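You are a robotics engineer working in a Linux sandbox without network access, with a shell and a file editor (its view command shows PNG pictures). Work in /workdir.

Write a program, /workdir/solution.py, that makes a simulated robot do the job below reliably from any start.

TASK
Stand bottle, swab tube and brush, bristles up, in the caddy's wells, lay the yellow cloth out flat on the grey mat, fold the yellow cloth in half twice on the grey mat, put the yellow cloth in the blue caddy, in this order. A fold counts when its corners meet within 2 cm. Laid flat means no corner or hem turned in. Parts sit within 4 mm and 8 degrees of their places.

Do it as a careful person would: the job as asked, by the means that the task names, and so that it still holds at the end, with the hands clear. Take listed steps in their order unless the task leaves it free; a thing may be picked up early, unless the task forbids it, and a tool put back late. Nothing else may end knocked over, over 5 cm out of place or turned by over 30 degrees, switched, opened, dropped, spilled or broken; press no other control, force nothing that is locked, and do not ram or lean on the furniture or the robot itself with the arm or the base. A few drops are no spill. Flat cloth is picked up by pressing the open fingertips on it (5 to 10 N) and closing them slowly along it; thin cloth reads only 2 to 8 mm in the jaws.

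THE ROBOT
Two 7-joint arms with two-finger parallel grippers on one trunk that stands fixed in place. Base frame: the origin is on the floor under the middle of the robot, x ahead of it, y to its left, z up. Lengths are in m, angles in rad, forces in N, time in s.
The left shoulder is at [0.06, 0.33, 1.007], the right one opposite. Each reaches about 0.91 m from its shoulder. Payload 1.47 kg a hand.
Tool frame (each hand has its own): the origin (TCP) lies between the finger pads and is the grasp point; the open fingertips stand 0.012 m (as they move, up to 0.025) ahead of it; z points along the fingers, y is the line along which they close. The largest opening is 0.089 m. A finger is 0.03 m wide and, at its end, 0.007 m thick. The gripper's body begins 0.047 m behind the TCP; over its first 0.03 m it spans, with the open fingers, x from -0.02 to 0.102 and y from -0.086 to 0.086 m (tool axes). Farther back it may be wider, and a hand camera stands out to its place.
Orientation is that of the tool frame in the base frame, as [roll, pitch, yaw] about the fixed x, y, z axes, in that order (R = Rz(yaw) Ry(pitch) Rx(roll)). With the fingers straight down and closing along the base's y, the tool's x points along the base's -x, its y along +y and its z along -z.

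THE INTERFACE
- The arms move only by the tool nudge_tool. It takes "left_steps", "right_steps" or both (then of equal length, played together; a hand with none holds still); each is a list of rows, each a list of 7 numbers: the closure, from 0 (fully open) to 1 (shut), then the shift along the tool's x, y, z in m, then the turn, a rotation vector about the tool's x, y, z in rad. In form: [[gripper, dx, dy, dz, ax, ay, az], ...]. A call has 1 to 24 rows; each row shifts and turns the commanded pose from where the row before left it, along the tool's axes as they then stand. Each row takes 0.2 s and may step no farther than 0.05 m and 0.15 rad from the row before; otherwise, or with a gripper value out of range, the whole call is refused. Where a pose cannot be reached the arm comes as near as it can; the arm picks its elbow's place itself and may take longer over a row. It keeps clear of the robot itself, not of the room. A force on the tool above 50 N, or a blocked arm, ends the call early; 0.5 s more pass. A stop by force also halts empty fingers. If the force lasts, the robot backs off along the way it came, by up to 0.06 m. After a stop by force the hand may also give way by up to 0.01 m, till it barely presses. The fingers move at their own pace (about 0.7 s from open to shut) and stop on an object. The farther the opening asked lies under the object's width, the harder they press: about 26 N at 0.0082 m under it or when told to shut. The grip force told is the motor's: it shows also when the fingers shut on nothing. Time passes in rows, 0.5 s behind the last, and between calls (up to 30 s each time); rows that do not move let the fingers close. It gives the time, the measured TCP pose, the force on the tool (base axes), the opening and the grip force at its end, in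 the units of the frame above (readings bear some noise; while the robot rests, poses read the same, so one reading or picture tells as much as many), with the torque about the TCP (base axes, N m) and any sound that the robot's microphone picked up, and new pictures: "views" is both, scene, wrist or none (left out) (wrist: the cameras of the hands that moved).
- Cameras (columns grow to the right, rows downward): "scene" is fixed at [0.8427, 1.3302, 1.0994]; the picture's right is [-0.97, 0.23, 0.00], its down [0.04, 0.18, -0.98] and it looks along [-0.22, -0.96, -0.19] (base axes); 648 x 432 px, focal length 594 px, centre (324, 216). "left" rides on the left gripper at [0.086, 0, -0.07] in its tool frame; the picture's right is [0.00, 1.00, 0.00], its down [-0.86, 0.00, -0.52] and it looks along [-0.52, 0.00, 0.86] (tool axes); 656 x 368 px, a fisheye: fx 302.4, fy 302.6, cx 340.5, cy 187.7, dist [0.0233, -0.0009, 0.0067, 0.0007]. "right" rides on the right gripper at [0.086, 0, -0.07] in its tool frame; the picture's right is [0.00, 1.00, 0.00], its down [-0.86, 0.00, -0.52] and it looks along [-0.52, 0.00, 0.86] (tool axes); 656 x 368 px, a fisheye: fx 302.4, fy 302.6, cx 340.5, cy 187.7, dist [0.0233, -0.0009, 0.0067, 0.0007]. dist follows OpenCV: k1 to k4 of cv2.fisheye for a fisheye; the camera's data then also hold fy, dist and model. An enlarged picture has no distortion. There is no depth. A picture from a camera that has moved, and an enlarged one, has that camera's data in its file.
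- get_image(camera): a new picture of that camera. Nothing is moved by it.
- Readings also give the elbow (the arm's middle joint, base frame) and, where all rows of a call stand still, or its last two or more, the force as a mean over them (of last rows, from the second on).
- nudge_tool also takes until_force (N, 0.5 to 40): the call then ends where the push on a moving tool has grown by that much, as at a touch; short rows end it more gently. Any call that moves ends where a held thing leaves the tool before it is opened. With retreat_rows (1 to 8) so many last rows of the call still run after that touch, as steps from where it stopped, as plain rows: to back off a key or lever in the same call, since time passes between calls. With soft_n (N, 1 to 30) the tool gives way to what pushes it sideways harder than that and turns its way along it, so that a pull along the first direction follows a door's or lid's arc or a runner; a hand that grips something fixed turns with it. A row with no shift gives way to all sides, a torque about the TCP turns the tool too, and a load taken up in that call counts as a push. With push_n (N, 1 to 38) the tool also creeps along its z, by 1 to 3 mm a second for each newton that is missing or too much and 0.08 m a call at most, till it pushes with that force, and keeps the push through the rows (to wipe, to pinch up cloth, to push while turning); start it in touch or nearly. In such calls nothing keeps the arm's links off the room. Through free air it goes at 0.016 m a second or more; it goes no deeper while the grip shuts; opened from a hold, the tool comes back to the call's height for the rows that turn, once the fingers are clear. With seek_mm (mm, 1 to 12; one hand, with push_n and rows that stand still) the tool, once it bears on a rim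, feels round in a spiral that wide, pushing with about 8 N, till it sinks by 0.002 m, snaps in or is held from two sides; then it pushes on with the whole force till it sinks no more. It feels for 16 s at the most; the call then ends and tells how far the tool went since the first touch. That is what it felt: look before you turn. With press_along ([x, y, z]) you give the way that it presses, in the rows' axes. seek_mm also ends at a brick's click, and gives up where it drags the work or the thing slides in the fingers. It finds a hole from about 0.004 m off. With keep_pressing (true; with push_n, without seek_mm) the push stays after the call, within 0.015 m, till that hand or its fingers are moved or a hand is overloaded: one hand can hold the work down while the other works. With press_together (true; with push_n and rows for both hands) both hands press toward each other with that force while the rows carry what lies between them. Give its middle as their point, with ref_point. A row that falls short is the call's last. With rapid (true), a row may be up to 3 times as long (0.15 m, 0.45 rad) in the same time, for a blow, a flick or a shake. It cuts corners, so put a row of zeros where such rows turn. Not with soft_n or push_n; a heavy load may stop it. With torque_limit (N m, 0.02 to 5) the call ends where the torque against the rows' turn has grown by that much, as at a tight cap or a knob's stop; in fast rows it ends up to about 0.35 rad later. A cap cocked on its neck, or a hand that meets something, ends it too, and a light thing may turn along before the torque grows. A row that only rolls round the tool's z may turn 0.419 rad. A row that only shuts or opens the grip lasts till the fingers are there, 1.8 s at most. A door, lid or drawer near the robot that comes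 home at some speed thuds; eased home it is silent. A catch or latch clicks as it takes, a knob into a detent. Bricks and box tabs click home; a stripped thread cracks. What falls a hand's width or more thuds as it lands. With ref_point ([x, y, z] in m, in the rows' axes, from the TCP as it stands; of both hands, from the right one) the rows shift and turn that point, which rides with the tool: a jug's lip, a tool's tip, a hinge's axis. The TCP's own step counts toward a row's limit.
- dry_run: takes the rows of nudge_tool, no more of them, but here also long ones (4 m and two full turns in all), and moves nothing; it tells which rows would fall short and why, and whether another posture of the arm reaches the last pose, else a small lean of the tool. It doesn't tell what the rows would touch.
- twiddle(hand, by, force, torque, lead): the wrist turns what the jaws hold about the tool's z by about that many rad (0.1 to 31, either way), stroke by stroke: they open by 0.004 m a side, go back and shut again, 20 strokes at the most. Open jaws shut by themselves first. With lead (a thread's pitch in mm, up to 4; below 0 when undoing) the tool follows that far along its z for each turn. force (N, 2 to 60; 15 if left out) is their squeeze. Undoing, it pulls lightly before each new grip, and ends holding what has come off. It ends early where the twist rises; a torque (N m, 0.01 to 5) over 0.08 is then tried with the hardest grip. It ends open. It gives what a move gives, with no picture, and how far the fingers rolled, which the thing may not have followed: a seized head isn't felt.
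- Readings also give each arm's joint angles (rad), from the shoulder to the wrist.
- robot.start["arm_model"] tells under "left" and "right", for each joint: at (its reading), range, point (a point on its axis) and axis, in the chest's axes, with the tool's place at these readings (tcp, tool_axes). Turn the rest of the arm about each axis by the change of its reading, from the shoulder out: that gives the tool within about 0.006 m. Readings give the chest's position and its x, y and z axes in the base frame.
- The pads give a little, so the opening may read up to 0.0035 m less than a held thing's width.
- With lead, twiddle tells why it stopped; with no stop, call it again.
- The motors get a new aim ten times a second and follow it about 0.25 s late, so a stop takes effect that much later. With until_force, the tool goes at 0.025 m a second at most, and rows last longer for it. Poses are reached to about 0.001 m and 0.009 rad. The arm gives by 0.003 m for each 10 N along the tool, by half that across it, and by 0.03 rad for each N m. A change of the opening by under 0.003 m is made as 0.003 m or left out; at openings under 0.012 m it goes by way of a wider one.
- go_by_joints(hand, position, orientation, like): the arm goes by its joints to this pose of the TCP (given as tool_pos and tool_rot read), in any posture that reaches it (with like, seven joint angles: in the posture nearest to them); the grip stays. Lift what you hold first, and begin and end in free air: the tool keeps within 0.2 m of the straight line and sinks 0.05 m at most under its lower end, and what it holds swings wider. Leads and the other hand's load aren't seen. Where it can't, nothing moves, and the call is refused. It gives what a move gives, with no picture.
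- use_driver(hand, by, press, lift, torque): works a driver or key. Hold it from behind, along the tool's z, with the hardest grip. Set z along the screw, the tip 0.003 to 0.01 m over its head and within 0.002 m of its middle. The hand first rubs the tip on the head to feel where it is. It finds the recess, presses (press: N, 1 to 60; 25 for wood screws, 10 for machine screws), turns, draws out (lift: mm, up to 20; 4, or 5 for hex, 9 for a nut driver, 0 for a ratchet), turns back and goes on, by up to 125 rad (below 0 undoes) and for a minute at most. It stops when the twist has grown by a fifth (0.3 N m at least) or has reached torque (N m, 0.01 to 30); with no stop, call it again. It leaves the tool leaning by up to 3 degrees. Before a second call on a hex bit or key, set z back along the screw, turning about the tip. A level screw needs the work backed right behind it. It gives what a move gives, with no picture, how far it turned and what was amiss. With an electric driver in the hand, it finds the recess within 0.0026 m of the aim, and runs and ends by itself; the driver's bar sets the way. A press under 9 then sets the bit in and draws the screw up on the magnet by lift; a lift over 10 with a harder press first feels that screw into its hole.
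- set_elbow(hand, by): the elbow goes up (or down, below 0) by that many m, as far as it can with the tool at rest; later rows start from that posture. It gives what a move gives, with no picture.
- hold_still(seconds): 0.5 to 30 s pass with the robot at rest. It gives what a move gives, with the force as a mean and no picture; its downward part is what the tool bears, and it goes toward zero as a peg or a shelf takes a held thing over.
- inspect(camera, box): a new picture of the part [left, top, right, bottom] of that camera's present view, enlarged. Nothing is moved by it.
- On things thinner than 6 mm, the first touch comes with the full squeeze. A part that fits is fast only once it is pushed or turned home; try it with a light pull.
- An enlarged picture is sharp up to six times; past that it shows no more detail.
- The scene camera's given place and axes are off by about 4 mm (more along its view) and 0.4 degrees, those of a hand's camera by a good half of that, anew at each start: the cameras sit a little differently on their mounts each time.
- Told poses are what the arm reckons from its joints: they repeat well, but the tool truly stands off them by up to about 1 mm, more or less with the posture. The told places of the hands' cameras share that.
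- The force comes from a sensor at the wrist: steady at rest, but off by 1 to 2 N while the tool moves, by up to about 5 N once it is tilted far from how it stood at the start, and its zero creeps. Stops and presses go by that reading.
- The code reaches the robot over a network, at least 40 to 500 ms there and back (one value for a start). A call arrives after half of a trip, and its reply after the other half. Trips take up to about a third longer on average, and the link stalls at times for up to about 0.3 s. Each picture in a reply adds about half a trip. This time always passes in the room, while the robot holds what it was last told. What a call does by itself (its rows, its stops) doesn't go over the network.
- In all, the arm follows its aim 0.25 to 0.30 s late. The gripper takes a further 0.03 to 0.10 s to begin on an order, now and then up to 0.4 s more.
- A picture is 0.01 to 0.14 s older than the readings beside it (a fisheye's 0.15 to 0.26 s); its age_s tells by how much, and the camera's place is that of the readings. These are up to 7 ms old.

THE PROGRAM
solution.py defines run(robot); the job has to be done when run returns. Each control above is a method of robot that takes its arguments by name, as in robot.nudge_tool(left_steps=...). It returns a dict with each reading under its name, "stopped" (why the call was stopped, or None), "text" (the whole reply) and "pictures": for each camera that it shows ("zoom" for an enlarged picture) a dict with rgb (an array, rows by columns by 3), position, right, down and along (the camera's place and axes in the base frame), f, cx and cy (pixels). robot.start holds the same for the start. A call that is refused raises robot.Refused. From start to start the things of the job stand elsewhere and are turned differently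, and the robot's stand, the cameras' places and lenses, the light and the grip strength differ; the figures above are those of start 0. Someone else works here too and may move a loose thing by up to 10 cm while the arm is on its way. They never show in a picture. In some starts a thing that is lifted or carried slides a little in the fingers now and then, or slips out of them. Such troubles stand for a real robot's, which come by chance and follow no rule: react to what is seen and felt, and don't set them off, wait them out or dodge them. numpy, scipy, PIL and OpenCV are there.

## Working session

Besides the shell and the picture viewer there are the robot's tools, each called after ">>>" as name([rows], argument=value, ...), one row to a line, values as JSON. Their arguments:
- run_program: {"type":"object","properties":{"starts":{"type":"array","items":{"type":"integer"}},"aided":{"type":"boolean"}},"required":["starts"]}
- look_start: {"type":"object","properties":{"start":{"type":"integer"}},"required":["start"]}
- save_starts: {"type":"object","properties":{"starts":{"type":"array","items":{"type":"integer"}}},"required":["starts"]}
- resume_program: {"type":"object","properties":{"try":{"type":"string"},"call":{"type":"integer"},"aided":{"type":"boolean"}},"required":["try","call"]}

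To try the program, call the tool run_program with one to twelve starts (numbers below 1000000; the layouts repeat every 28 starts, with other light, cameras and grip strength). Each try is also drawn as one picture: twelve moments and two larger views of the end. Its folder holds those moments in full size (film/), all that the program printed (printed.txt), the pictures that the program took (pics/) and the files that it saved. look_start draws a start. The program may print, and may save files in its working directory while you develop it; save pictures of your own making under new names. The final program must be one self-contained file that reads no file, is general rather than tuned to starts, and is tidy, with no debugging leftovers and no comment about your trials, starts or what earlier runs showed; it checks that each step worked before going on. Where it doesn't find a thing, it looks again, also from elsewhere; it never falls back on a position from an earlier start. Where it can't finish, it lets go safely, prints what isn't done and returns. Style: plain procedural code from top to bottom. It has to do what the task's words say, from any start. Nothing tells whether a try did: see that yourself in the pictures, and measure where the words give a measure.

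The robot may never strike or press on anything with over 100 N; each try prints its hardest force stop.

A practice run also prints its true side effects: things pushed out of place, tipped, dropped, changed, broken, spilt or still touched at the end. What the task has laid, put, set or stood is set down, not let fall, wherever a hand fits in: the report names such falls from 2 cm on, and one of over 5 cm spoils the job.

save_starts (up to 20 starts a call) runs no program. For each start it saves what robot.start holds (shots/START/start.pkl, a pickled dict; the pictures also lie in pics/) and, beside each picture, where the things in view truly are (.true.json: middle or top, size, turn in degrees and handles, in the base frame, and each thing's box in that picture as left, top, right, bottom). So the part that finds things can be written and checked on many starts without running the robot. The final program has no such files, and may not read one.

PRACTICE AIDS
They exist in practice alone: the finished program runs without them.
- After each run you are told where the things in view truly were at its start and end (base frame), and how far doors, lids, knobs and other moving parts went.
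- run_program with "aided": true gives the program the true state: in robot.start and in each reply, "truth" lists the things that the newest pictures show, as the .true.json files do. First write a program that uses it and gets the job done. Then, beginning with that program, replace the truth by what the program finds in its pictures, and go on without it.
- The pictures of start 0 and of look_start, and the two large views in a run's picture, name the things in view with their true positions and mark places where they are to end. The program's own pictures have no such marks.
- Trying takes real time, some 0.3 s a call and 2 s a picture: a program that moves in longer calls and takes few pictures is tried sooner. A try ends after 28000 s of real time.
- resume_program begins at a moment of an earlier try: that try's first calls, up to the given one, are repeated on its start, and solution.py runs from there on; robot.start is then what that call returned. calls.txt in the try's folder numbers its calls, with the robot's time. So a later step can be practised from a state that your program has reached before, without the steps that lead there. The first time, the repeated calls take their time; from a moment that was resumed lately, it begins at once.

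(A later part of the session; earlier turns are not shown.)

```bash
cd /workdir && wc -l src/*.py && cat tools/build.py && grep -n "DEV" src/base.py src/bench.py src/items.py src/cloth_see.py src/cloth_move.py src/main.py | cut -c1-200
```

```text
   330 src/base.py
   186 src/bench.py
    44 src/c1.py
    48 src/c10.py
    29 src/c11.py
    47 src/c12.py
    32 src/c13.py
    41 src/c14.py
    40 src/c15.py
    51 src/c16.py
    17 src/c17.py
    26 src/c18.py
    21 src/c19.py
    42 src/c2.py
    21 src/c20.py
    20 src/c21.py
    14 src/c22.py
    25 src/c23.py
    21 src/c24.py
    17 src/c25.py
    11 src/c26.py
    24 src/c27.py
    29 src/c28.py
    58 src/c29.py
    23 src/c3.py
    13 src/c30.py
    38 src/c31.py
    14 src/c32.py
    21 src/c4.py
    23 src/c5.py
    33 src/c6.py
    18 src/c7.py
    19 src/c8.py
    16 src/c9.py
    57 src/cdev.py
   628 src/cloth_move.py
   160 src/cloth_see.py
    29 src/d1.py
    34 src/dev.py
    26 src/e1.py
    24 src/e2.py
    16 src/e3.py
    17 src/e4.py
    12 src/e5.py
     9 src/e6.py
    24 src/e7.py
    13 src/e8.py
   471 src/items.py
    37 src/main.py
   130 src/old_cloth_move.py
   574 src/old_cloth_move10.py
   577 src/old_cloth_move11.py
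   539 src/old_cloth_move12.py
   567 src/old_cloth_move13.py
   397 src/old_cloth_move2.py
   413 src/old_cloth_move3.py
   432 src/old_cloth_move4.py
   434 src/old_cloth_move5.py
   480 src/old_cloth_move6.py
   534 src/old_cloth_move7.py
   510 src/old_cloth_move8.py
   539 src/old_cloth_move9.py
   183 src/old_cloth_see11.py
   160 src/old_cloth_see13.py
  9438 total
import sys,pickle
model=pickle.load(open('/workdir/shots/0/start.pkl','rb'))['arm_model']
out=''
for f in sys.argv[1:]:
    s=open(f'/workdir/src/{f}.py').read()
    if f=='dev': s=s.replace('%r',repr(pickle.dumps(model)),1)
    out+=s+'\n\n'
open('/workdir/solution.py','w').write(out.rstrip()+'\n')
compile(out,'solution.py','exec')
src/base.py:177:        print('   refused', why)  # DEV
src/base.py:191:        print('travel fell short', hand, pose(hand)[0], p, NOW[hand + "_joint angles"])  # DEV
src/base.py:216:    print('park', hand, joints)  # DEV
src/bench.py:101:            print("calib", RIG[hand], WORLD["wells"], np.abs(found.fun).max(), len(sights))  # DEV
src/bench.py:121:            print('caddy box', middle, way, length, breadth)  # DEV
src/items.py:248:        print('not there', item)  # DEV
src/items.py:251:        show('bumped', hand)  # DEV
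src/items.py:261:    show('gripped', hand)  # DEV
src/items.py:310:    show('carried', hand)  # DEV
src/items.py:325:    show('set down', hand)  # DEV
src/items.py:364:    print('well', k, WORLD["wells"][k], found, NOW['right_joint angles'])  # DEV
src/items.py:376:    show(f'in depth {over[2] - pose(hand)[0][2]:.4f}', hand)  # DEV
src/items.py:379:        show(f'in depth {over[2] - pose(hand)[0][2]:.4f} seek', hand)  # DEV
src/items.py:430:    print('in well?', name, at, size, foot)  # DEV
src/items.py:442:        print(name, middle_of(name, item), item["stands"], (truth(name.split()[-1]) or {}).get('centre'))  # DEV
src/items.py:469:    print('table', WORLD["table"], WORLD["mat"], WORLD["edge"])  # DEV
src/cloth_see.py:61:                      "parts": np.array(parts),  # DEV
src/cloth_see.py:131:    print('   flat?', sides, f'dent {dent:.4f} skew {skew:.4f} margin {margin_on_mat(at):.4f}', [round(float(t["doubt"]), 1) for t in corners])  # DEV
src/cloth_see.py:152:    print(f'   ruffle {np.abs(fine - coarse)[inside > 0.022].max(initial=0):.3f}')  # DEV
src/cloth_see.py:159:    print('   folded?', found - size, round(view["area"] / found.prod(), 3))  # DEV
src/cloth_move.py:92:    for hand in grips: show('pressed', hand); print('    moment', NOW[hand + '_moment'], 'tipz', round(fingertips(hand)[2], 4))  # DEV
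src/cloth_move.py:95:    for hand in grips: show('nipped', hand); print('    moment', NOW[hand + '_moment'], 'tipz', round(fingertips(hand)[2], 4))  # DEV
src/cloth_move.py:112:        snap('p'); print('   hover', hand, edge["at"], seen - edge["at"], round(np.arccos(min(1,-grip[1][2, 2])), 2))  # DEV
src/cloth_move.py:119:        print('   pinched', hand, depth, width(hand))  # DEV
src/cloth_move.py:154:        if short[-1] > 0.015 or not all(map(holds_cloth, hands)): show('DRAW FAILED'); print('   ', [(NOW[h + "_joint angles"], steps[-1][h][0]) for h in hands], [l for l in NOW[
src/cloth_move.py:191:    print('   gathered', hand, xy, 'w', width(hand), near_corner(fingertips(hand)[:2]))  # DEV
src/cloth_move.py:239:    print(f'   span {span:.3f} pull {pull() - slack:.2f}')  # DEV
src/cloth_move.py:245:    cl('laid')  # DEV
src/cloth_move.py:273:        print('    kite', tip["at"], round(norm(arm), 3), round(angle, 2), round(float(tip["doubt"]), 1), near_corner(tip["at"]))  # DEV
src/cloth_move.py:291:    cl('teased'); print('   wanted', tip["at"] + by)  # DEV
src/cloth_move.py:300:        print('  first', tip["at"], round(tip["doubt"], 1), side, near_corner(tip["at"]))  # DEV
src/cloth_move.py:314:            snap('k')  # DEV
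src/cloth_move.py:331:    print('  tips', [(t["at"], round(float(t["doubt"]), 1), near_corner(t["at"])) for t in view["tips"] if t["doubt"] < 5])  # DEV
src/cloth_move.py:341:        print('  pair', a["at"], b["at"], round(a["doubt"], 1), round(b["doubt"], 1), away)  # DEV
src/cloth_move.py:361:    show('slid'); cl('slid')  # DEV
src/cloth_move.py:376:    print('  strokes', [np.round(m * 1000) for m in moves])  # DEV
src/cloth_move.py:398:    print('  unhook', xy)  # DEV
src/cloth_move.py:422:    print('   gaps', np.round(gaps, 3))  # DEV
src/cloth_move.py:424:        print('  sweep', corner["at"])  # DEV
src/cloth_move.py:452:    show('ridge')  # DEV
src/cloth_move.py:506:        cl('raised'); show('raised'); print('   joints', NOW['right_joint angles'])  # DEV
src/cloth_move.py:508:        cl('down'); show('down')  # DEV
src/cloth_move.py:511:        cl('opened')  # DEV
src/cloth_move.py:514:        cl('folded')  # DEV
src/cloth_move.py:540:        print('   moved?', view and (((view["line"] - corner) @ inward).min(), cross(view["middle"] - corner, inward)))  # DEV
src/cloth_move.py:546:    show('corner', 'right')  # DEV
src/cloth_move.py:553:    cl('in tray')  # DEV
src/cloth_move.py:579:    show('ironed', 'left'); cl('ironed')  # DEV
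src/cloth_move.py:601:        snap('o'); print(f'LOOK folds {folds} area {view["area"] / SIDE ** 2:.3f} t={NOW["time"]:.0f}')  # DEV
src/main.py:19:    dev_setup(robot)  # DEV
src/main.py:24:            show('done ' + name)  # DEV
src/main.py:37:    dev_end()  # DEV
```

```bash
cd /workdir && cat src/main.py && cat tools/cl.sh tools/sq.sh && bash tools/cl.sh 090 161 220 | tail -60
```

```text
# ---------------------------------------------------------------- the job

def let_go_of_all():
    """Set down whatever a hand still holds and take both hands clear."""
    for hand in HANDS:
        if GRIP[hand] == 1 and width(hand) > 0.01:
            set_down(hand, "bottle")
    if "wells" in WORLD:
        put_down()
    for hand in HANDS:
        park(hand)


def run(robot):
    RIG.update(robot=robot, left=np.zeros(7), right=np.zeros(7))
    NOW.update(robot.start)
    GRIP.update(left=0.0, right=0.0)
    WORLD.update(table=0.74, table_doubt=0.01, done=[], things={}, heap=np.zeros((0, 4)))
    dev_setup(robot)  # DEV
    try:
        get_ready()
        for name in ITEMS:
            put_away(name)
            show('done ' + name)  # DEV
        put_cloth_away()
        WORLD["done"].append("yellow cloth")
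        find_wells_again()
        for name in ITEMS:
            if not in_well(name):
                WORLD["done"].remove(name)
                put_away(name)
    except (Trouble, robot.Refused) as trouble:
        print("Stopped:", trouble)
    let_go_of_all()
    left_over = [name for name in [*ITEMS, "yellow cloth"] if name not in WORLD["done"]]
    print("Not put away: " + ", ".join(left_over) if left_over else "All is in the caddy.")
    dev_end()  # DEV
#!/bin/bash
# cl.sh RUN START [from-pattern] : the cloth part of a log, short
(grep -q "done brush" runs/$1_start$2/log.txt && sed -n "/done brush/,\$p" runs/$1_start$2/log.txt || cat runs/$1_start$2/log.txt) | grep -vE "^park|caddy box|moment|pressed|nipped|hover|^\[.*done|in well" | sed -E 's/stop= \| //; s/np.float64//g; s/array//g; s/open [0-9.]* top [0-9.]* //; s/ gf=[^|]*//g; s/\b0\.([0-9]{3})[0-9]+/.\1/g; s/  */ /g' | tr -d "'" | cut -c1-${3:-150}
#!/bin/bash
# sq.sh RUN STARTS... : one line per start
r=$1; shift
for n in "$@"; do echo "== $n: $(bash tools/cl.sh $r $n 170 | grep -E 'LOOK|pair|span|strokes|TROUBLE|Stopped|pinched|gathered|first|ridge|unhook|FORCED|raised l|FAILED|sweep|@patted|@in tray' | sed -E 's/LOOK folds ([0-9]) area 0?/A\1/; s/ t=[0-9]*//; s/pair \[[^]]*\] \[[^]]*\]/PAIR/; s/strokes.*/S/; s/ pull.*//; s/first \[[^]]*\]/first/; s/pinched (.)[a-z]* 0?(\.[0-9]*) 0?(\.[0-9]*).*/\1\2w\3/; s/gathered (.).*/G\1/; s/.*ridge.*/F1/; s/.*raised l.*w=([.0-9]*)\|.*w=([.0-9]*).*/F2 \1 \2/; s/.*DRAW FAILED.*/LOST/; s/sweep.*/sweep/; s/unhook.*/U/; s/@patted.*/pat/; s/@in tray.*/tray/; s/^ *//' | tr '\n' '|' | cut -c1-700)"; done
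 ruffle 0.143
[729.5] ironed l p=[0.68 0.179 .763] w=.072
 @ironed [[713,227,4],[712,206,18],[716,203,16],[711,224,3]] {01: 25, 02: 27, 03: 4, 12: 5, 13: 23, 23: 25}
[740.0] ironed l p=[.589 .177 .762] w=.073
 @ironed [[712,227,6],[712,207,17],[716,203,15],[710,225,3]] {01: 23, 02: 26, 03: 4, 12: 6, 13: 23, 23: 26}
[750.9] ironed l p=[0.684 .189 .763] w=.069
 @ironed [[712,227,3],[714,209,3],[716,202,21],[710,225,2]] {01: 18, 02: 31, 03: 3, 12: 19, 13: 17, 23: 30}
 @14o [[712,227,6],[712,206,17],[717,203,15],[710,225,3]] {01: 24, 02: 26, 03: 4, 12: 6, 13: 24, 23: 26}
LOOK folds 2 area 0.266 t=763
 ruffle 0.098
 folded? [.003 .004] 0.975
 ruffle 0.098
[777.0] ironed l p=[.680 .178 .762] w=.073
 @ironed [[713,228,4],[713,206,17],[717,203,15],[711,225,3]] {01: 26, 02: 28, 03: 4, 12: 5, 13: 24, 23: 26}
[788.1] ironed l p=[.589 .177 .762] w=.073
 @ironed [[712,227,6],[712,206,17],[717,203,15],[709,225,3]] {01: 24, 02: 26, 03: 5, 12: 6, 13: 24, 23: 26}
[798.9] ironed l p=[.684 .189 .762] w=.072
 @ironed [[712,227,3],[715,209,4],[716,202,18],[710,225,2]] {01: 18, 02: 29, 03: 3, 12: 16, 13: 17, 23: 29}
 @15o [[712,228,6],[713,207,17],[716,203,15],[710,225,3]] {01: 24, 02: 27, 03: 5, 12: 5, 13: 23, 23: 26}
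LOOK folds 2 area 0.267 t=808
 ruffle 0.105
 folded? [.003 .005] 0.974
 gathered left [.675 .188] w 0.002 c2:21
 @16k [[662,5,10],[645,117,3],[744,297,1],[805,79,3]] 
 kite [.637 .115] 0.2 -0.84 5.5 c1:8
 kite [.663 .005] 0.293 -0.68 12.7 c0:2
 kite [.712 .008] 0.281 0.51 11.6 c0:51
 kite [.787 .059] 0.236 0.62 7.2 c3:26
 kite [.797 .101] 0.197 1.44 9.7 c3:24
 kite [.774 .293] 0.038 0.82 12.0 c2:31
 kite [.720 .298] 0.018 -0.71 13.7 c2:23
 gathered right [.777 0.063 ] w .002 c3:25
 @17k [[618,-54,3],[528,207,1],[753,248,8],[846,21,10]] 
 kite [ 0.616 -.053] 0.32 0.57 4.6 c0:2
 kite [.850 .026] 0.236 0.74 6.3 c3:7
 kite [.792 0.232 ] 0.045 0.57 17.7 c2:43
 kite [.760 0.262 ] 0.027 0.23 17.5 c2:16
 kite [.530 .206] 0.219 -0.76 2.3 c1:3
 gathered right [.815 .060] w 0.002 c3:27
 @18k [[580,-61,3],[549,212,3],[759,218,6],[793,41,3]] 
 kite [ .579 -.060] 0.326 0.45 6.1 c0:1
 kite [.819 .055] 0.172 1.09 9.0 c3:30
 kite [.790 .225] 0.038 0.42 17.1 c2:32
 kite [.772 .233] 0.026 0.17 22.6 c2:20
 kite [.545 .223] 0.209 -0.93 4.5 c1:12
 gathered right [ .640 -.008] w .002 c0:51
 @19k [[824,-54,3],[575,92,3],[750,250,6],[745,34,13]] 
 kite [ .819 -.054] 0.312 0.6 2.3 c0:4
 kite [.852 .003] 0.267 0.34 7.8 c0:64
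 kite [0.865 0.03 ] 0.249 0.94 7.8 c0:93
 kite [.762 .268] 0.027 0.33 18.6 c2:22
 kite [.572 0.091 ] 0.233 -0.67 1.6 c1:2
 @20p [[824,-54,3],[575,92,3],[750,250,6],[745,34,13]] 
 pinched right 0.033 .002
 span 0.221 pull 1.30
 @laid [[844,-83,6],[578,-46,21],[605,178,7],[859,201,13]] 
Stopped: dev limit
Not put away: yellow cloth
 @end [[844,-83,6],[562,-47,3],[576,199,3],[859,201,13]] 
real 3070.7185513973236 sim 983.1
```

```bash
cd /workdir && sed -n 1,370p src/cloth_move.py
```

```text
# ---------------------------------------------------------------- taking hold of the cloth

OFF = 0.005  # how far beyond the cloth's edge the outer finger comes down
DEPTH = 0.033  # how far inside that edge the inner finger does


def holds_cloth(hand):
    return GRIP[hand] == 1 and width(hand) > 0.0005


def fingertips(hand):
    p, R = pose(hand)
    return p + tip_ahead(width(hand)) * R[:, 2]


def heading_of(hand):
    return outward(hand, pose(hand)[0]) + twist(hand, *pose(hand))


def touch_pose(hand, xy, heading, opening, roll=np.eye(3), least=0.0):
    """The least leaning tool pose that has the fingertips on the bench about xy and the hand clear, or None."""
    for tilt in np.arange(least, least + 0.8, 0.025) * np.sign(np.cos(heading - outward(hand, xy))):
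        R = roll @ lean(heading, tilt)
        touch = tip_ahead(opening) * R[:, 2] - np.clip(0.08 * tilt, -0.012, 0.012) * R[:, 0]
        p = vec(xy - touch[:2], WORLD["table"] + 0.002 + tip_drop(R, opening))
        if spare_reach(hand, p + 0.05 * UP, R) > 0.005:
            free = abs(twist(hand, p, R)) < 2.7 and xy[0] > WORLD["edge"] + 0.02 and clearance(p, R, opening, obstacles(None)) > 0.004
            return (p, R) if free else None
    return None


def step_roll(edge, gap):
    """The roll that keeps the outer finger on the mat while the inner one, so far from it, stands on an edge's layers."""
    return rotv(edge.get("thick", 0) / (max(gap, 0.016) + 0.007) * np.cross(vec(edge["inward"], 0), UP))


def pinch_pose(hand, edge, side, depth=DEPTH):
    """The pose for pinching an edge or corner along its inward line, the camera on the given side of that line."""
    xy, heading = edge["at"] + (depth - OFF) / 2 * edge["inward"], bearing(edge["inward"]) + side * np.pi / 2
    return touch_pose(hand, xy, heading, depth + OFF, step_roll(edge, depth + OFF), edge.get("tilt", 0.0))


def glide(by, to, rows, **options):
    """Shift hands, hand -> vector, while their closure goes to a value."""
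    steps = {h: [[g, *(by[h] @ pose(h)[1] / rows), 0, 0, 0] for g in np.linspace(GRIP[h], to, rows + 1)[1:]] for h in by}
    GRIP.update(dict.fromkeys(by, to))
    return play(steps, **options)


def touch_down(hand, p, R):
    """Come down from just above a pose till the fingertips bear on the bench."""
    move({hand: [(vec(p[:2], pose(hand)[0][2]), R), (p + 0.02 * UP, R)]}, step=0.015)
    go(hand, p - 0.008 * UP, R, step=0.005, until_force=3)


def downward(hands, force):
    """The options of a call in which these hands keep pressing on the bench."""
    return {"push_n": force, "press_along": unit(sum(-UP @ pose(h)[1] for h in hands)).tolist()}


def lift(hands):
    move({h: [(within_reach(h, pose(h)[0] + 0.06 * UP, pose(h)[1]), pose(h)[1])] for h in hands}, step=0.015)


def hover(hand, p, R):
    """Go over a pose with open fingers and look at the cloth from there."""
    if not holds_cloth(other(hand)):
        make_room(hand, p)
    GRIP[hand] = 0.0
    low = norm(pose(hand)[0] - p) < 0.08
    travel(hand, p + 0.05 * UP, R, over=0.05 if low else 0.17, rest=2)
    return see_cloth(picture(hand), p, 0.12, 0.0006)


def rows_through(gaps, poses):
    """The rows that take a hand from the first of these openings and poses through the others."""
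    return [[closure(gap), *((p1 - p0) @ R0), *Rot.from_matrix(R0.T @ R1).as_rotvec()] for gap, (p0, R0), (p1, R1) in zip(gaps[1:], poses, poses[1:])]


def nip(grips, edge, opening):
    """Press the fingertips down about an edge, hand -> pose, and push it toward the inner fingers, which stay where they are."""
    gaps, rows = np.linspace(opening, 0, int(opening / 0.0045) + 1), {}
    for hand, (p, R) in grips.items():
        unrolled = step_roll(edge, opening).T @ R
        inner = [step_roll(edge, gap) @ (vec(gap / 2 * edge["inward"], 0) + tip_ahead(opening) * unrolled[:, 2]) for gap in gaps]
        poses = [(p + inner[0] - finger, step_roll(edge, gap) @ unrolled) for gap, finger in zip(gaps, inner)]
        rows[hand] = rows_through(gaps, poses)
        GRIP[hand] = closure(opening)
        touch_down(hand, p, R)
    press = downward(grips, 7)
    jaws(list(grips), closure(opening), rows=2, **press)
    for hand in grips: show('pressed', hand); print('    moment', NOW[hand + '_moment'], 'tipz', round(fingertips(hand)[2], 4))  # DEV
    GRIP.update(dict.fromkeys(grips, 1.0))
    play(rows, **press)
    for hand in grips: show('nipped', hand); print('    moment', NOW[hand + '_moment'], 'tipz', round(fingertips(hand)[2], 4))  # DEV


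def pinch(hand, edge, side, depths):
    """Pinch up the cloth at an edge or corner, deeper at each try; returns the depth that held, or None."""
    for depth in depths:
        grip = pinch_pose(hand, edge, side, depth)
        view = grip and hover(hand, *grip)
        if view is None:
            return None
        if "doubt" in edge:
            tip = tip_near(tips(view), edge, 0.02)
            seen = view["line"][np.argmin(np.linalg.norm(view["line"] - edge["at"], axis=1))] if tip is None else tip["at"]
        else:
            line = edge["at"] + np.outer(np.arange(-0.03, 0.03, 0.0005), edge["inward"])
            inside = sample(view, view["mask"], line) > 0.5
            seen = edge["at"] if inside.all() else line[np.argmax(inside)]
        snap('p'); print('   hover', hand, edge["at"], seen - edge["at"], round(np.arccos(min(1,-grip[1][2, 2])), 2))  # DEV
        edge, moved = dict(edge, at=seen), norm(seen - edge["at"])
        grip = pinch_pose(hand, edge, side, depth)
        if grip is None or moved > 0.02:
            return None
        nip({hand: grip}, edge, depth + OFF)
        shift(hand, 0.008 * UP, rest=1)
        print('   pinched', hand, depth, width(hand))  # DEV
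        if width(hand) > 0.0015:
            return depth
        release([hand])
    return None


def release(hands, aside=0.018):
    """Open the hands, each gliding outward so that its inner finger does not push the cloth, and lift them."""
    ways = {h: unit(pose(h)[1][:2, 1]) for h in hands}
    glide({h: vec(aside * way * np.sign(way @ (pose(h)[0][:2] - on_mat(0, 0))), 0) for h, way in ways.items()}, closure(0.036), 4)
    lift(hands)


def tip_pose(xy, height, R):
    """The tool pose that has the lowest corner of the shut fingertips so high over the mat at xy."""
    return vec(xy - tip_ahead(0) * R[:2, 2], WORLD["table"] + 0.002 + height + tip_drop(R, 0)), R


def hold_pose(hand, xy, height, heading, tilt=0.0, roll=np.eye(3)):
    """Likewise, for a tool that leans toward heading by tilt, is rolled so, and leans from the shoulder as much as the arm needs."""
    axis = vec(toward(outward(hand, xy) - np.pi / 2), 0)
    for angle in np.arange(0, 1.3, 0.03):
        p, R = tip_pose(xy, height, roll @ rotv(angle * axis) @ lean(heading, tilt))
        if spare_reach(hand, p, R) > 0.02:
            break
    return within_reach(hand, p, R), R


def draw(steps, step=0.022, rest=0):
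    """Move hands that hold the cloth through steps, each hand -> pose; False if one lost it or did not arrive."""
    hands = list(steps[0])
    for _ in range(2):
        move({h: [s[h] for s in steps] for h in hands}, step=step, turn=0.12, rest=rest)
        short = [max(norm(pose(h)[0] - s[h][0]) for h in hands) for s in steps]
        if short[-1] > 0.015 or not all(map(holds_cloth, hands)): show('DRAW FAILED'); print('   ', [(NOW[h + "_joint angles"], steps[-1][h][0]) for h in hands], [l for l in NOW['text'].split('\n') if not l.startswith(('left_', 'right_', 'chest'))])  # DEV
        if NOW["stopped"] or short[-1] < 0.015 or not all(map(holds_cloth, hands)):
            break
        # An arm could not turn its hand that far: the fingertips go on with the hands turned as they are.
        steps = [{h: (p + tip_ahead(0) * (R - pose(h)[1])[:, 2], pose(h)[1]) for h, (p, R) in s.items()} for s in steps[np.argmin(short):]]
    return short[-1] < 0.015 and all(map(holds_cloth, hands))


def put_down():
    """Let go of whatever the hands still hold, after drawing it down on to the mat if it hangs."""
    shut, hands = [h for h in HANDS if GRIP[h] == 1], [h for h in HANDS if holds_cloth(h)]
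    if any(fingertips(h)[2] > WORLD["table"] + 0.045 for h in hands):
        height = min(fingertips(h)[2] for h in hands) - WORLD["table"]
        spots = ((0.09, max(height, 0.12), 0.5), (0.09, 0.015, 0))
        if len(hands) == 1:
            shut, GRIP[other(hands[0])] = hands, 0.0
            park(other(hands[0]))
            spots = ((-0.06, max(height, 0.25), 0.5), (0.04, 0.1, 0.2), (0.14, 0.015, 0))
        draw([{h: hold_pose(h, on_mat(-0.04, SIGN[h] * y if h == "left" or len(hands) == 2 else y), z, share * heading_of(h)) for h in hands} for y, z, share in spots])
        WORLD["cloth"] = on_mat(0, 0)
    if shut:
        release(shut)


# ---------------------------------------------------------------- laying the cloth out

def gather(hand, xy, heading, opening):
    """Press the open fingertips on the cloth about xy and close them, which raises a ridge between them; False if none is held."""
    grip = touch_pose(hand, xy, heading, opening)
    view = grip and hover(hand, *grip)
    if view is None or sample(view, view["mask"], [xy])[0] < 0.5:
        return False
    GRIP[hand] = closure(opening)
    touch_down(hand, *grip)
    jaws(hand, GRIP[hand], rows=2, push_n=6)
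    jaws(hand, 1.0, rows=10, push_n=6)
    shift(hand, 0.012 * UP, rest=1)
    print('   gathered', hand, xy, 'w', width(hand), near_corner(fingertips(hand)[:2]))  # DEV
    return holds_cloth(hand)


def trail():
    """Hang the cloth from the left hand and draw it out over the mat, so that its hems run straight from the hand."""
    start, way, first = fingertips("left")[:2], toward(1.35), on_mat(-0.06, -0.175)
    spots = [(start + 0.3 * (on_mat(0, 0) - start), 0.28), (on_mat(-0.06, 0), 0.44), (first, 0.44)]
    spots += [(first + run * way, height) for run, height in ((0.02, 0.385), (0.14, 0.24), (0.27, 0.11), (0.41, 0.02), (0.395, 0.012))]
    headings = np.full(len(spots), bearing(way) - np.pi / 2)
    headings[0] = (headings[0] + heading_of("left")) / 2
    WORLD["cloth"] = on_mat(0, 0)
    return draw([{"left": hold_pose("left", xy, height, heading)} for (xy, height), heading in zip(spots, headings)], 0.025)


def abreast(xy, height, span, turn, headings):
    """Poses of both hands, span apart across the direction turn about xy, or as much nearer to the robot as the arms need."""
    poses = {h: hold_pose(h, xy + SIGN[h] * span / 2 * toward(turn + np.pi / 2), height, headings[h]) for h in HANDS}
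    return poses if min(spare_reach(h, *poses[h]) for h in HANDS) > 0.018 else abreast(xy - vec(0.004, 0), height, span, turn, headings)


def hoist(xy, height, turn, headings):
    """Lift the cloth by both hands till they stand abreast with some slack between them; returns their span, or None."""
    middle, across = (fingertips("left") + fingertips("right"))[:2] / 2, (fingertips("left") - fingertips("right"))[:2]
    askew, twists = wrap(bearing(across) - turn - np.pi / 2), {h: heading_of(h) - headings[h] for h in HANDS}
    WORLD["cloth"] = on_mat(0, 0)
    steps = [abreast(middle + t * (xy - middle), 0.04 + t * (height - 0.04), norm(across) - 0.002 - 0.012 * np.sqrt(t), turn + (1 - t) * askew,
                     {h: headings[h] + (1 - t) * twists[h] for h in HANDS}) for t in np.linspace(0.1, 1, 6)]
    return norm(across) - 0.014 if draw(steps, rest=3) else None


def lay_out(away):
    """Hang the cloth taut from both hands and lay it on the mat, the held hem ending on the near side or, with away, the far side."""
    ahead, turn, hang = 1 if away else -1, WORLD["mat"][2], on_mat(-0.04, -0.01)
    headings = {h: turn - ahead * SIGN[h] * np.pi / 4 for h in HANDS}

    def pull():
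        return (NOW["right_ft_force"][1] - NOW["left_ft_force"][1]) / 2

    WORLD["held_away"] = away
    span = hoist(hang, 0.35, turn, headings)
    if span is None:
        return
    slack = pull()
    while pull() - slack < 1.2 and span < SIDE - 0.044:
        span += 0.006
        if not draw([abreast(hang, 0.35, span, turn, headings)], rest=3):
            return
    print(f'   span {span:.3f} pull {pull() - slack:.2f}')  # DEV
    span -= 0.004 if pull() - slack > 1.2 else 0.001
    inset = np.clip(SIDE - 0.052 - span, 0, 0.04)  # how much farther inside its corner the left hand holds
    end, aside = ahead * (SIDE / 2 - 0.023 - inset / 2) - 0.006, np.clip(2 * (span - 0.255), 0, 0.07) - 0.004 - inset / 2
    way = ((0.29, 0.32, 0), (0.29, 0.275, 0), (0.245, 0.23, 0), (0.16, 0.145, 0), (0.07, 0.065, 0), (-0.006, 0.028, 0), (0, 0.018, 0.002))
    draw([abreast(on_mat(end - ahead * back, aside), height, span - loose, turn + ahead * inset / span, headings) for back, height, loose in way], 0.02)
    cl('laid')  # DEV


def open_out(view, reach):
    """Take the trailed cloth's far edge, so far from the left hand, and lay the cloth down drawn away from the robot.

    That uncovers the near one of the hems that run from the left hand. False if the left hand no longer holds the cloth.
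    """
    held, turn = fingertips("left")[:2], WORLD["mat"][2] + 0.3
    arm = max(view["line"] - held, key=lambda arm: arm[0] - 10 * abs(norm(arm) - reach))
    heading = bearing(arm) + np.pi / 2
    if gather("right", held + arm - 0.016 * toward(heading), heading, 0.05):
        headings, end = {"left": turn - 0.3, "right": turn}, on_mat(0.07, 0.055)
        span = hoist(end - 0.2 * toward(turn), 0.34, turn, headings)
        way = ((0.26, 0.3), (0.22, 0.24), (0.15, 0.15), (0.07, 0.07), (0, 0.018))
        if span is None or not draw([abreast(end - back * toward(turn), height, span, turn, headings) for back, height in way], 0.02):
            return False
    if GRIP["right"] == 1:
        release(["right"])
    return holds_cloth("left")


def next_corner(view):
    """The tip that passes for the other end of a hem whose one end the left hand holds, or None."""
    held, found = fingertips("left")[:2], []
    for tip in tips(view):
        arm = held - tip["at"]
        angle = wrap(bearing(tip["inward"]) - bearing(arm))
        print('    kite', tip["at"], round(norm(arm), 3), round(angle, 2), round(float(tip["doubt"]), 1), near_corner(tip["at"]))  # DEV
        if (0.18 < norm(arm) < 0.29 and 0.33 < abs(angle) < 1.05 and angle * cross(arm, view["middle"] - tip["at"]) > 0
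                and tip["doubt"] < SURE and pinch_pose("right", tip, -1)):
            found.append(dict(tip, away=angle > 0))
    return min(found, key=lambda tip: tip["doubt"], default=None)


def tease_out(tip, side):
    """Press on a tip and slide it outward, so that the cloth behind it lies low; returns the tip where it then is."""
    by = -min(0.07, tip["at"][0] - WORLD["edge"] - 0.05) * tip["inward"]
    grip = touch_pose("left", tip["at"] + 0.003 * tip["inward"], bearing(tip["inward"]) + side * np.pi / 2, 0.003)
    if grip is None or not pinch_pose("left", dict(tip, at=tip["at"] + by), side):
        return tip
    GRIP["left"] = closure(0.003)
    travel("left", grip[0] + 0.03 * UP, grip[1])
    touch_down("left", *grip)
    shift("left", vec(by, 0), step=0.006, push_n=4)
    lift(["left"])
    cl('teased'); print('   wanted', tip["at"] + by)  # DEV
    return dict(tip, at=tip["at"] + by)


def take_first(view, folds, lays):
    """Get hold of the likeliest corner with the left hand; where corners may lie on one another, of the top layer alone."""
    found = [(tip, side) for tip in view["tips"] for side in (1, -1) if pinch_pose("left", tip, side)]
    if found and not folds and lays % 4 != 3:
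        tip, side = min(found, key=lambda pair: pair[0]["doubt"] + 25 * max(norm(pair[0]["at"] - SHOULDER["left"][:2]), 0.62))
        print('  first', tip["at"], round(tip["doubt"], 1), side, near_corner(tip["at"]))  # DEV
        return pinch("left", tease_out(tip, side), side, (DEPTH, 0.04, 0.052))
    xy, inward = (view["line"][np.argmax(view["line"].sum(1))], -unit(vec(1, 1))) if folds else jutting_part(view)
    return gather("left", xy + 0.05 * inward, bearing(inward) + np.pi / 2, 0.046)


def spread_by_one(view, folds, lays):
    """Draw the cloth out by its likeliest corner till a second corner shows, and lay it by these two."""
    park("right")
    if take_first(view, folds, lays) and trail():
        for reach in (0.23, 0.19, 0.25, None):
            GRIP["right"], held = 0.0, fingertips("left")[:2]
            travel("right", *view_pose("right", np.maximum(held - vec(0.166, 0.27), [WORLD["edge"], -1]), 0.42, 0.1), rest=2)
            view = see_cloth(picture("right"), held - vec(0.026, 0.21), 0.3)
            snap('k')  # DEV
            second = view and next_corner(view)
            if second and pinch("right", second, -1, (DEPTH, 0.04, 0.052)):
                return lay_out(second["away"])
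            if not (view and reach and open_out(view, reach)):
                return


def one_hem(view, a, b):
    """Whether two tips pass for the ends of one hem: both look like corners, and the outline runs straight between them."""
    line = np.roll(view["line"], -a["index"], 0)
    bulge = min(gap_to_segment(part, a["at"], b["at"]).max() for part in np.split(line, [(b["index"] - a["index"]) % len(line) or 1]))
    return 0.255 < norm(a["at"] - b["at"]) < SIDE + 0.014 and a["doubt"] + b["doubt"] < 2 * SURE and bulge < 0.02


def spread_by_two(view):
    """Lay the cloth anew by the two ends of a hem, if possible not the one held last; False if there is no such pair."""
    print('  tips', [(t["at"], round(float(t["doubt"]), 1), near_corner(t["at"])) for t in view["tips"] if t["doubt"] < 5])  # DEV
    pairs = []
    for a, b in product(view["tips"], repeat=2):
        across = a["at"] - b["at"]
        turns = [cross(unit(across), t["inward"]) for t in (a, b)]
        if unit(across)[1] > 0.45 and turns[0] * turns[1] > 0 and one_hem(view, a, b) and pinch_pose("left", a, 1) and pinch_pose("right", b, -1):
            away = bool(turns[0] > 0)
            pairs.append((a["doubt"] + b["doubt"] - 60 * norm(across) + 3 * (away == WORLD.get("held_away", True)), a, b, away))
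    if pairs:
        _, a, b, away = min(pairs, key=lambda pair: pair[0])
        print('  pair', a["at"], b["at"], round(a["doubt"], 1), round(b["doubt"], 1), away)  # DEV
        if pinch("right", b, -1, (DEPTH, 0.04, 0.052)) and pinch("left", a, 1, (DEPTH, 0.04, 0.052)):
            lay_out(away)
    return bool(pairs)


def slide(strokes):
    """Press on the cloth with shut fingers and slide it, hand -> (from, to, heading); False if that is out of reach."""
    grips = {}
    for hand, (start, end, heading) in strokes.items():
        far = max((start, end), key=lambda xy: norm(xy - SHOULDER[hand][:2]))
        grip = touch_pose(hand, far, heading, 0.003)
        if grip is None:
            return False
        grips[hand] = (grip[0] + vec(start - far, 0), grip[1])
    for hand, (p, R) in grips.items():
        GRIP[hand] = closure(0.003)
        travel(hand, p + 0.03 * UP, R)
        touch_down(hand, p, R)
    move({h: [(pose(h)[0] + vec(end - start, 0), pose(h)[1])] for h, (start, end, _) in strokes.items()}, step=0.006, **downward(strokes, 7))
    show('slid'); cl('slid')  # DEV
    lift(strokes)
    return True


def smooth(square, corners, inset):
    """Press so far inside the tips at both ends of a hem and slide them to the corners of a square on the mat; False if they are too far off."""
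    if None in corners:
        return False
    mat = WORLD["mat"]
```

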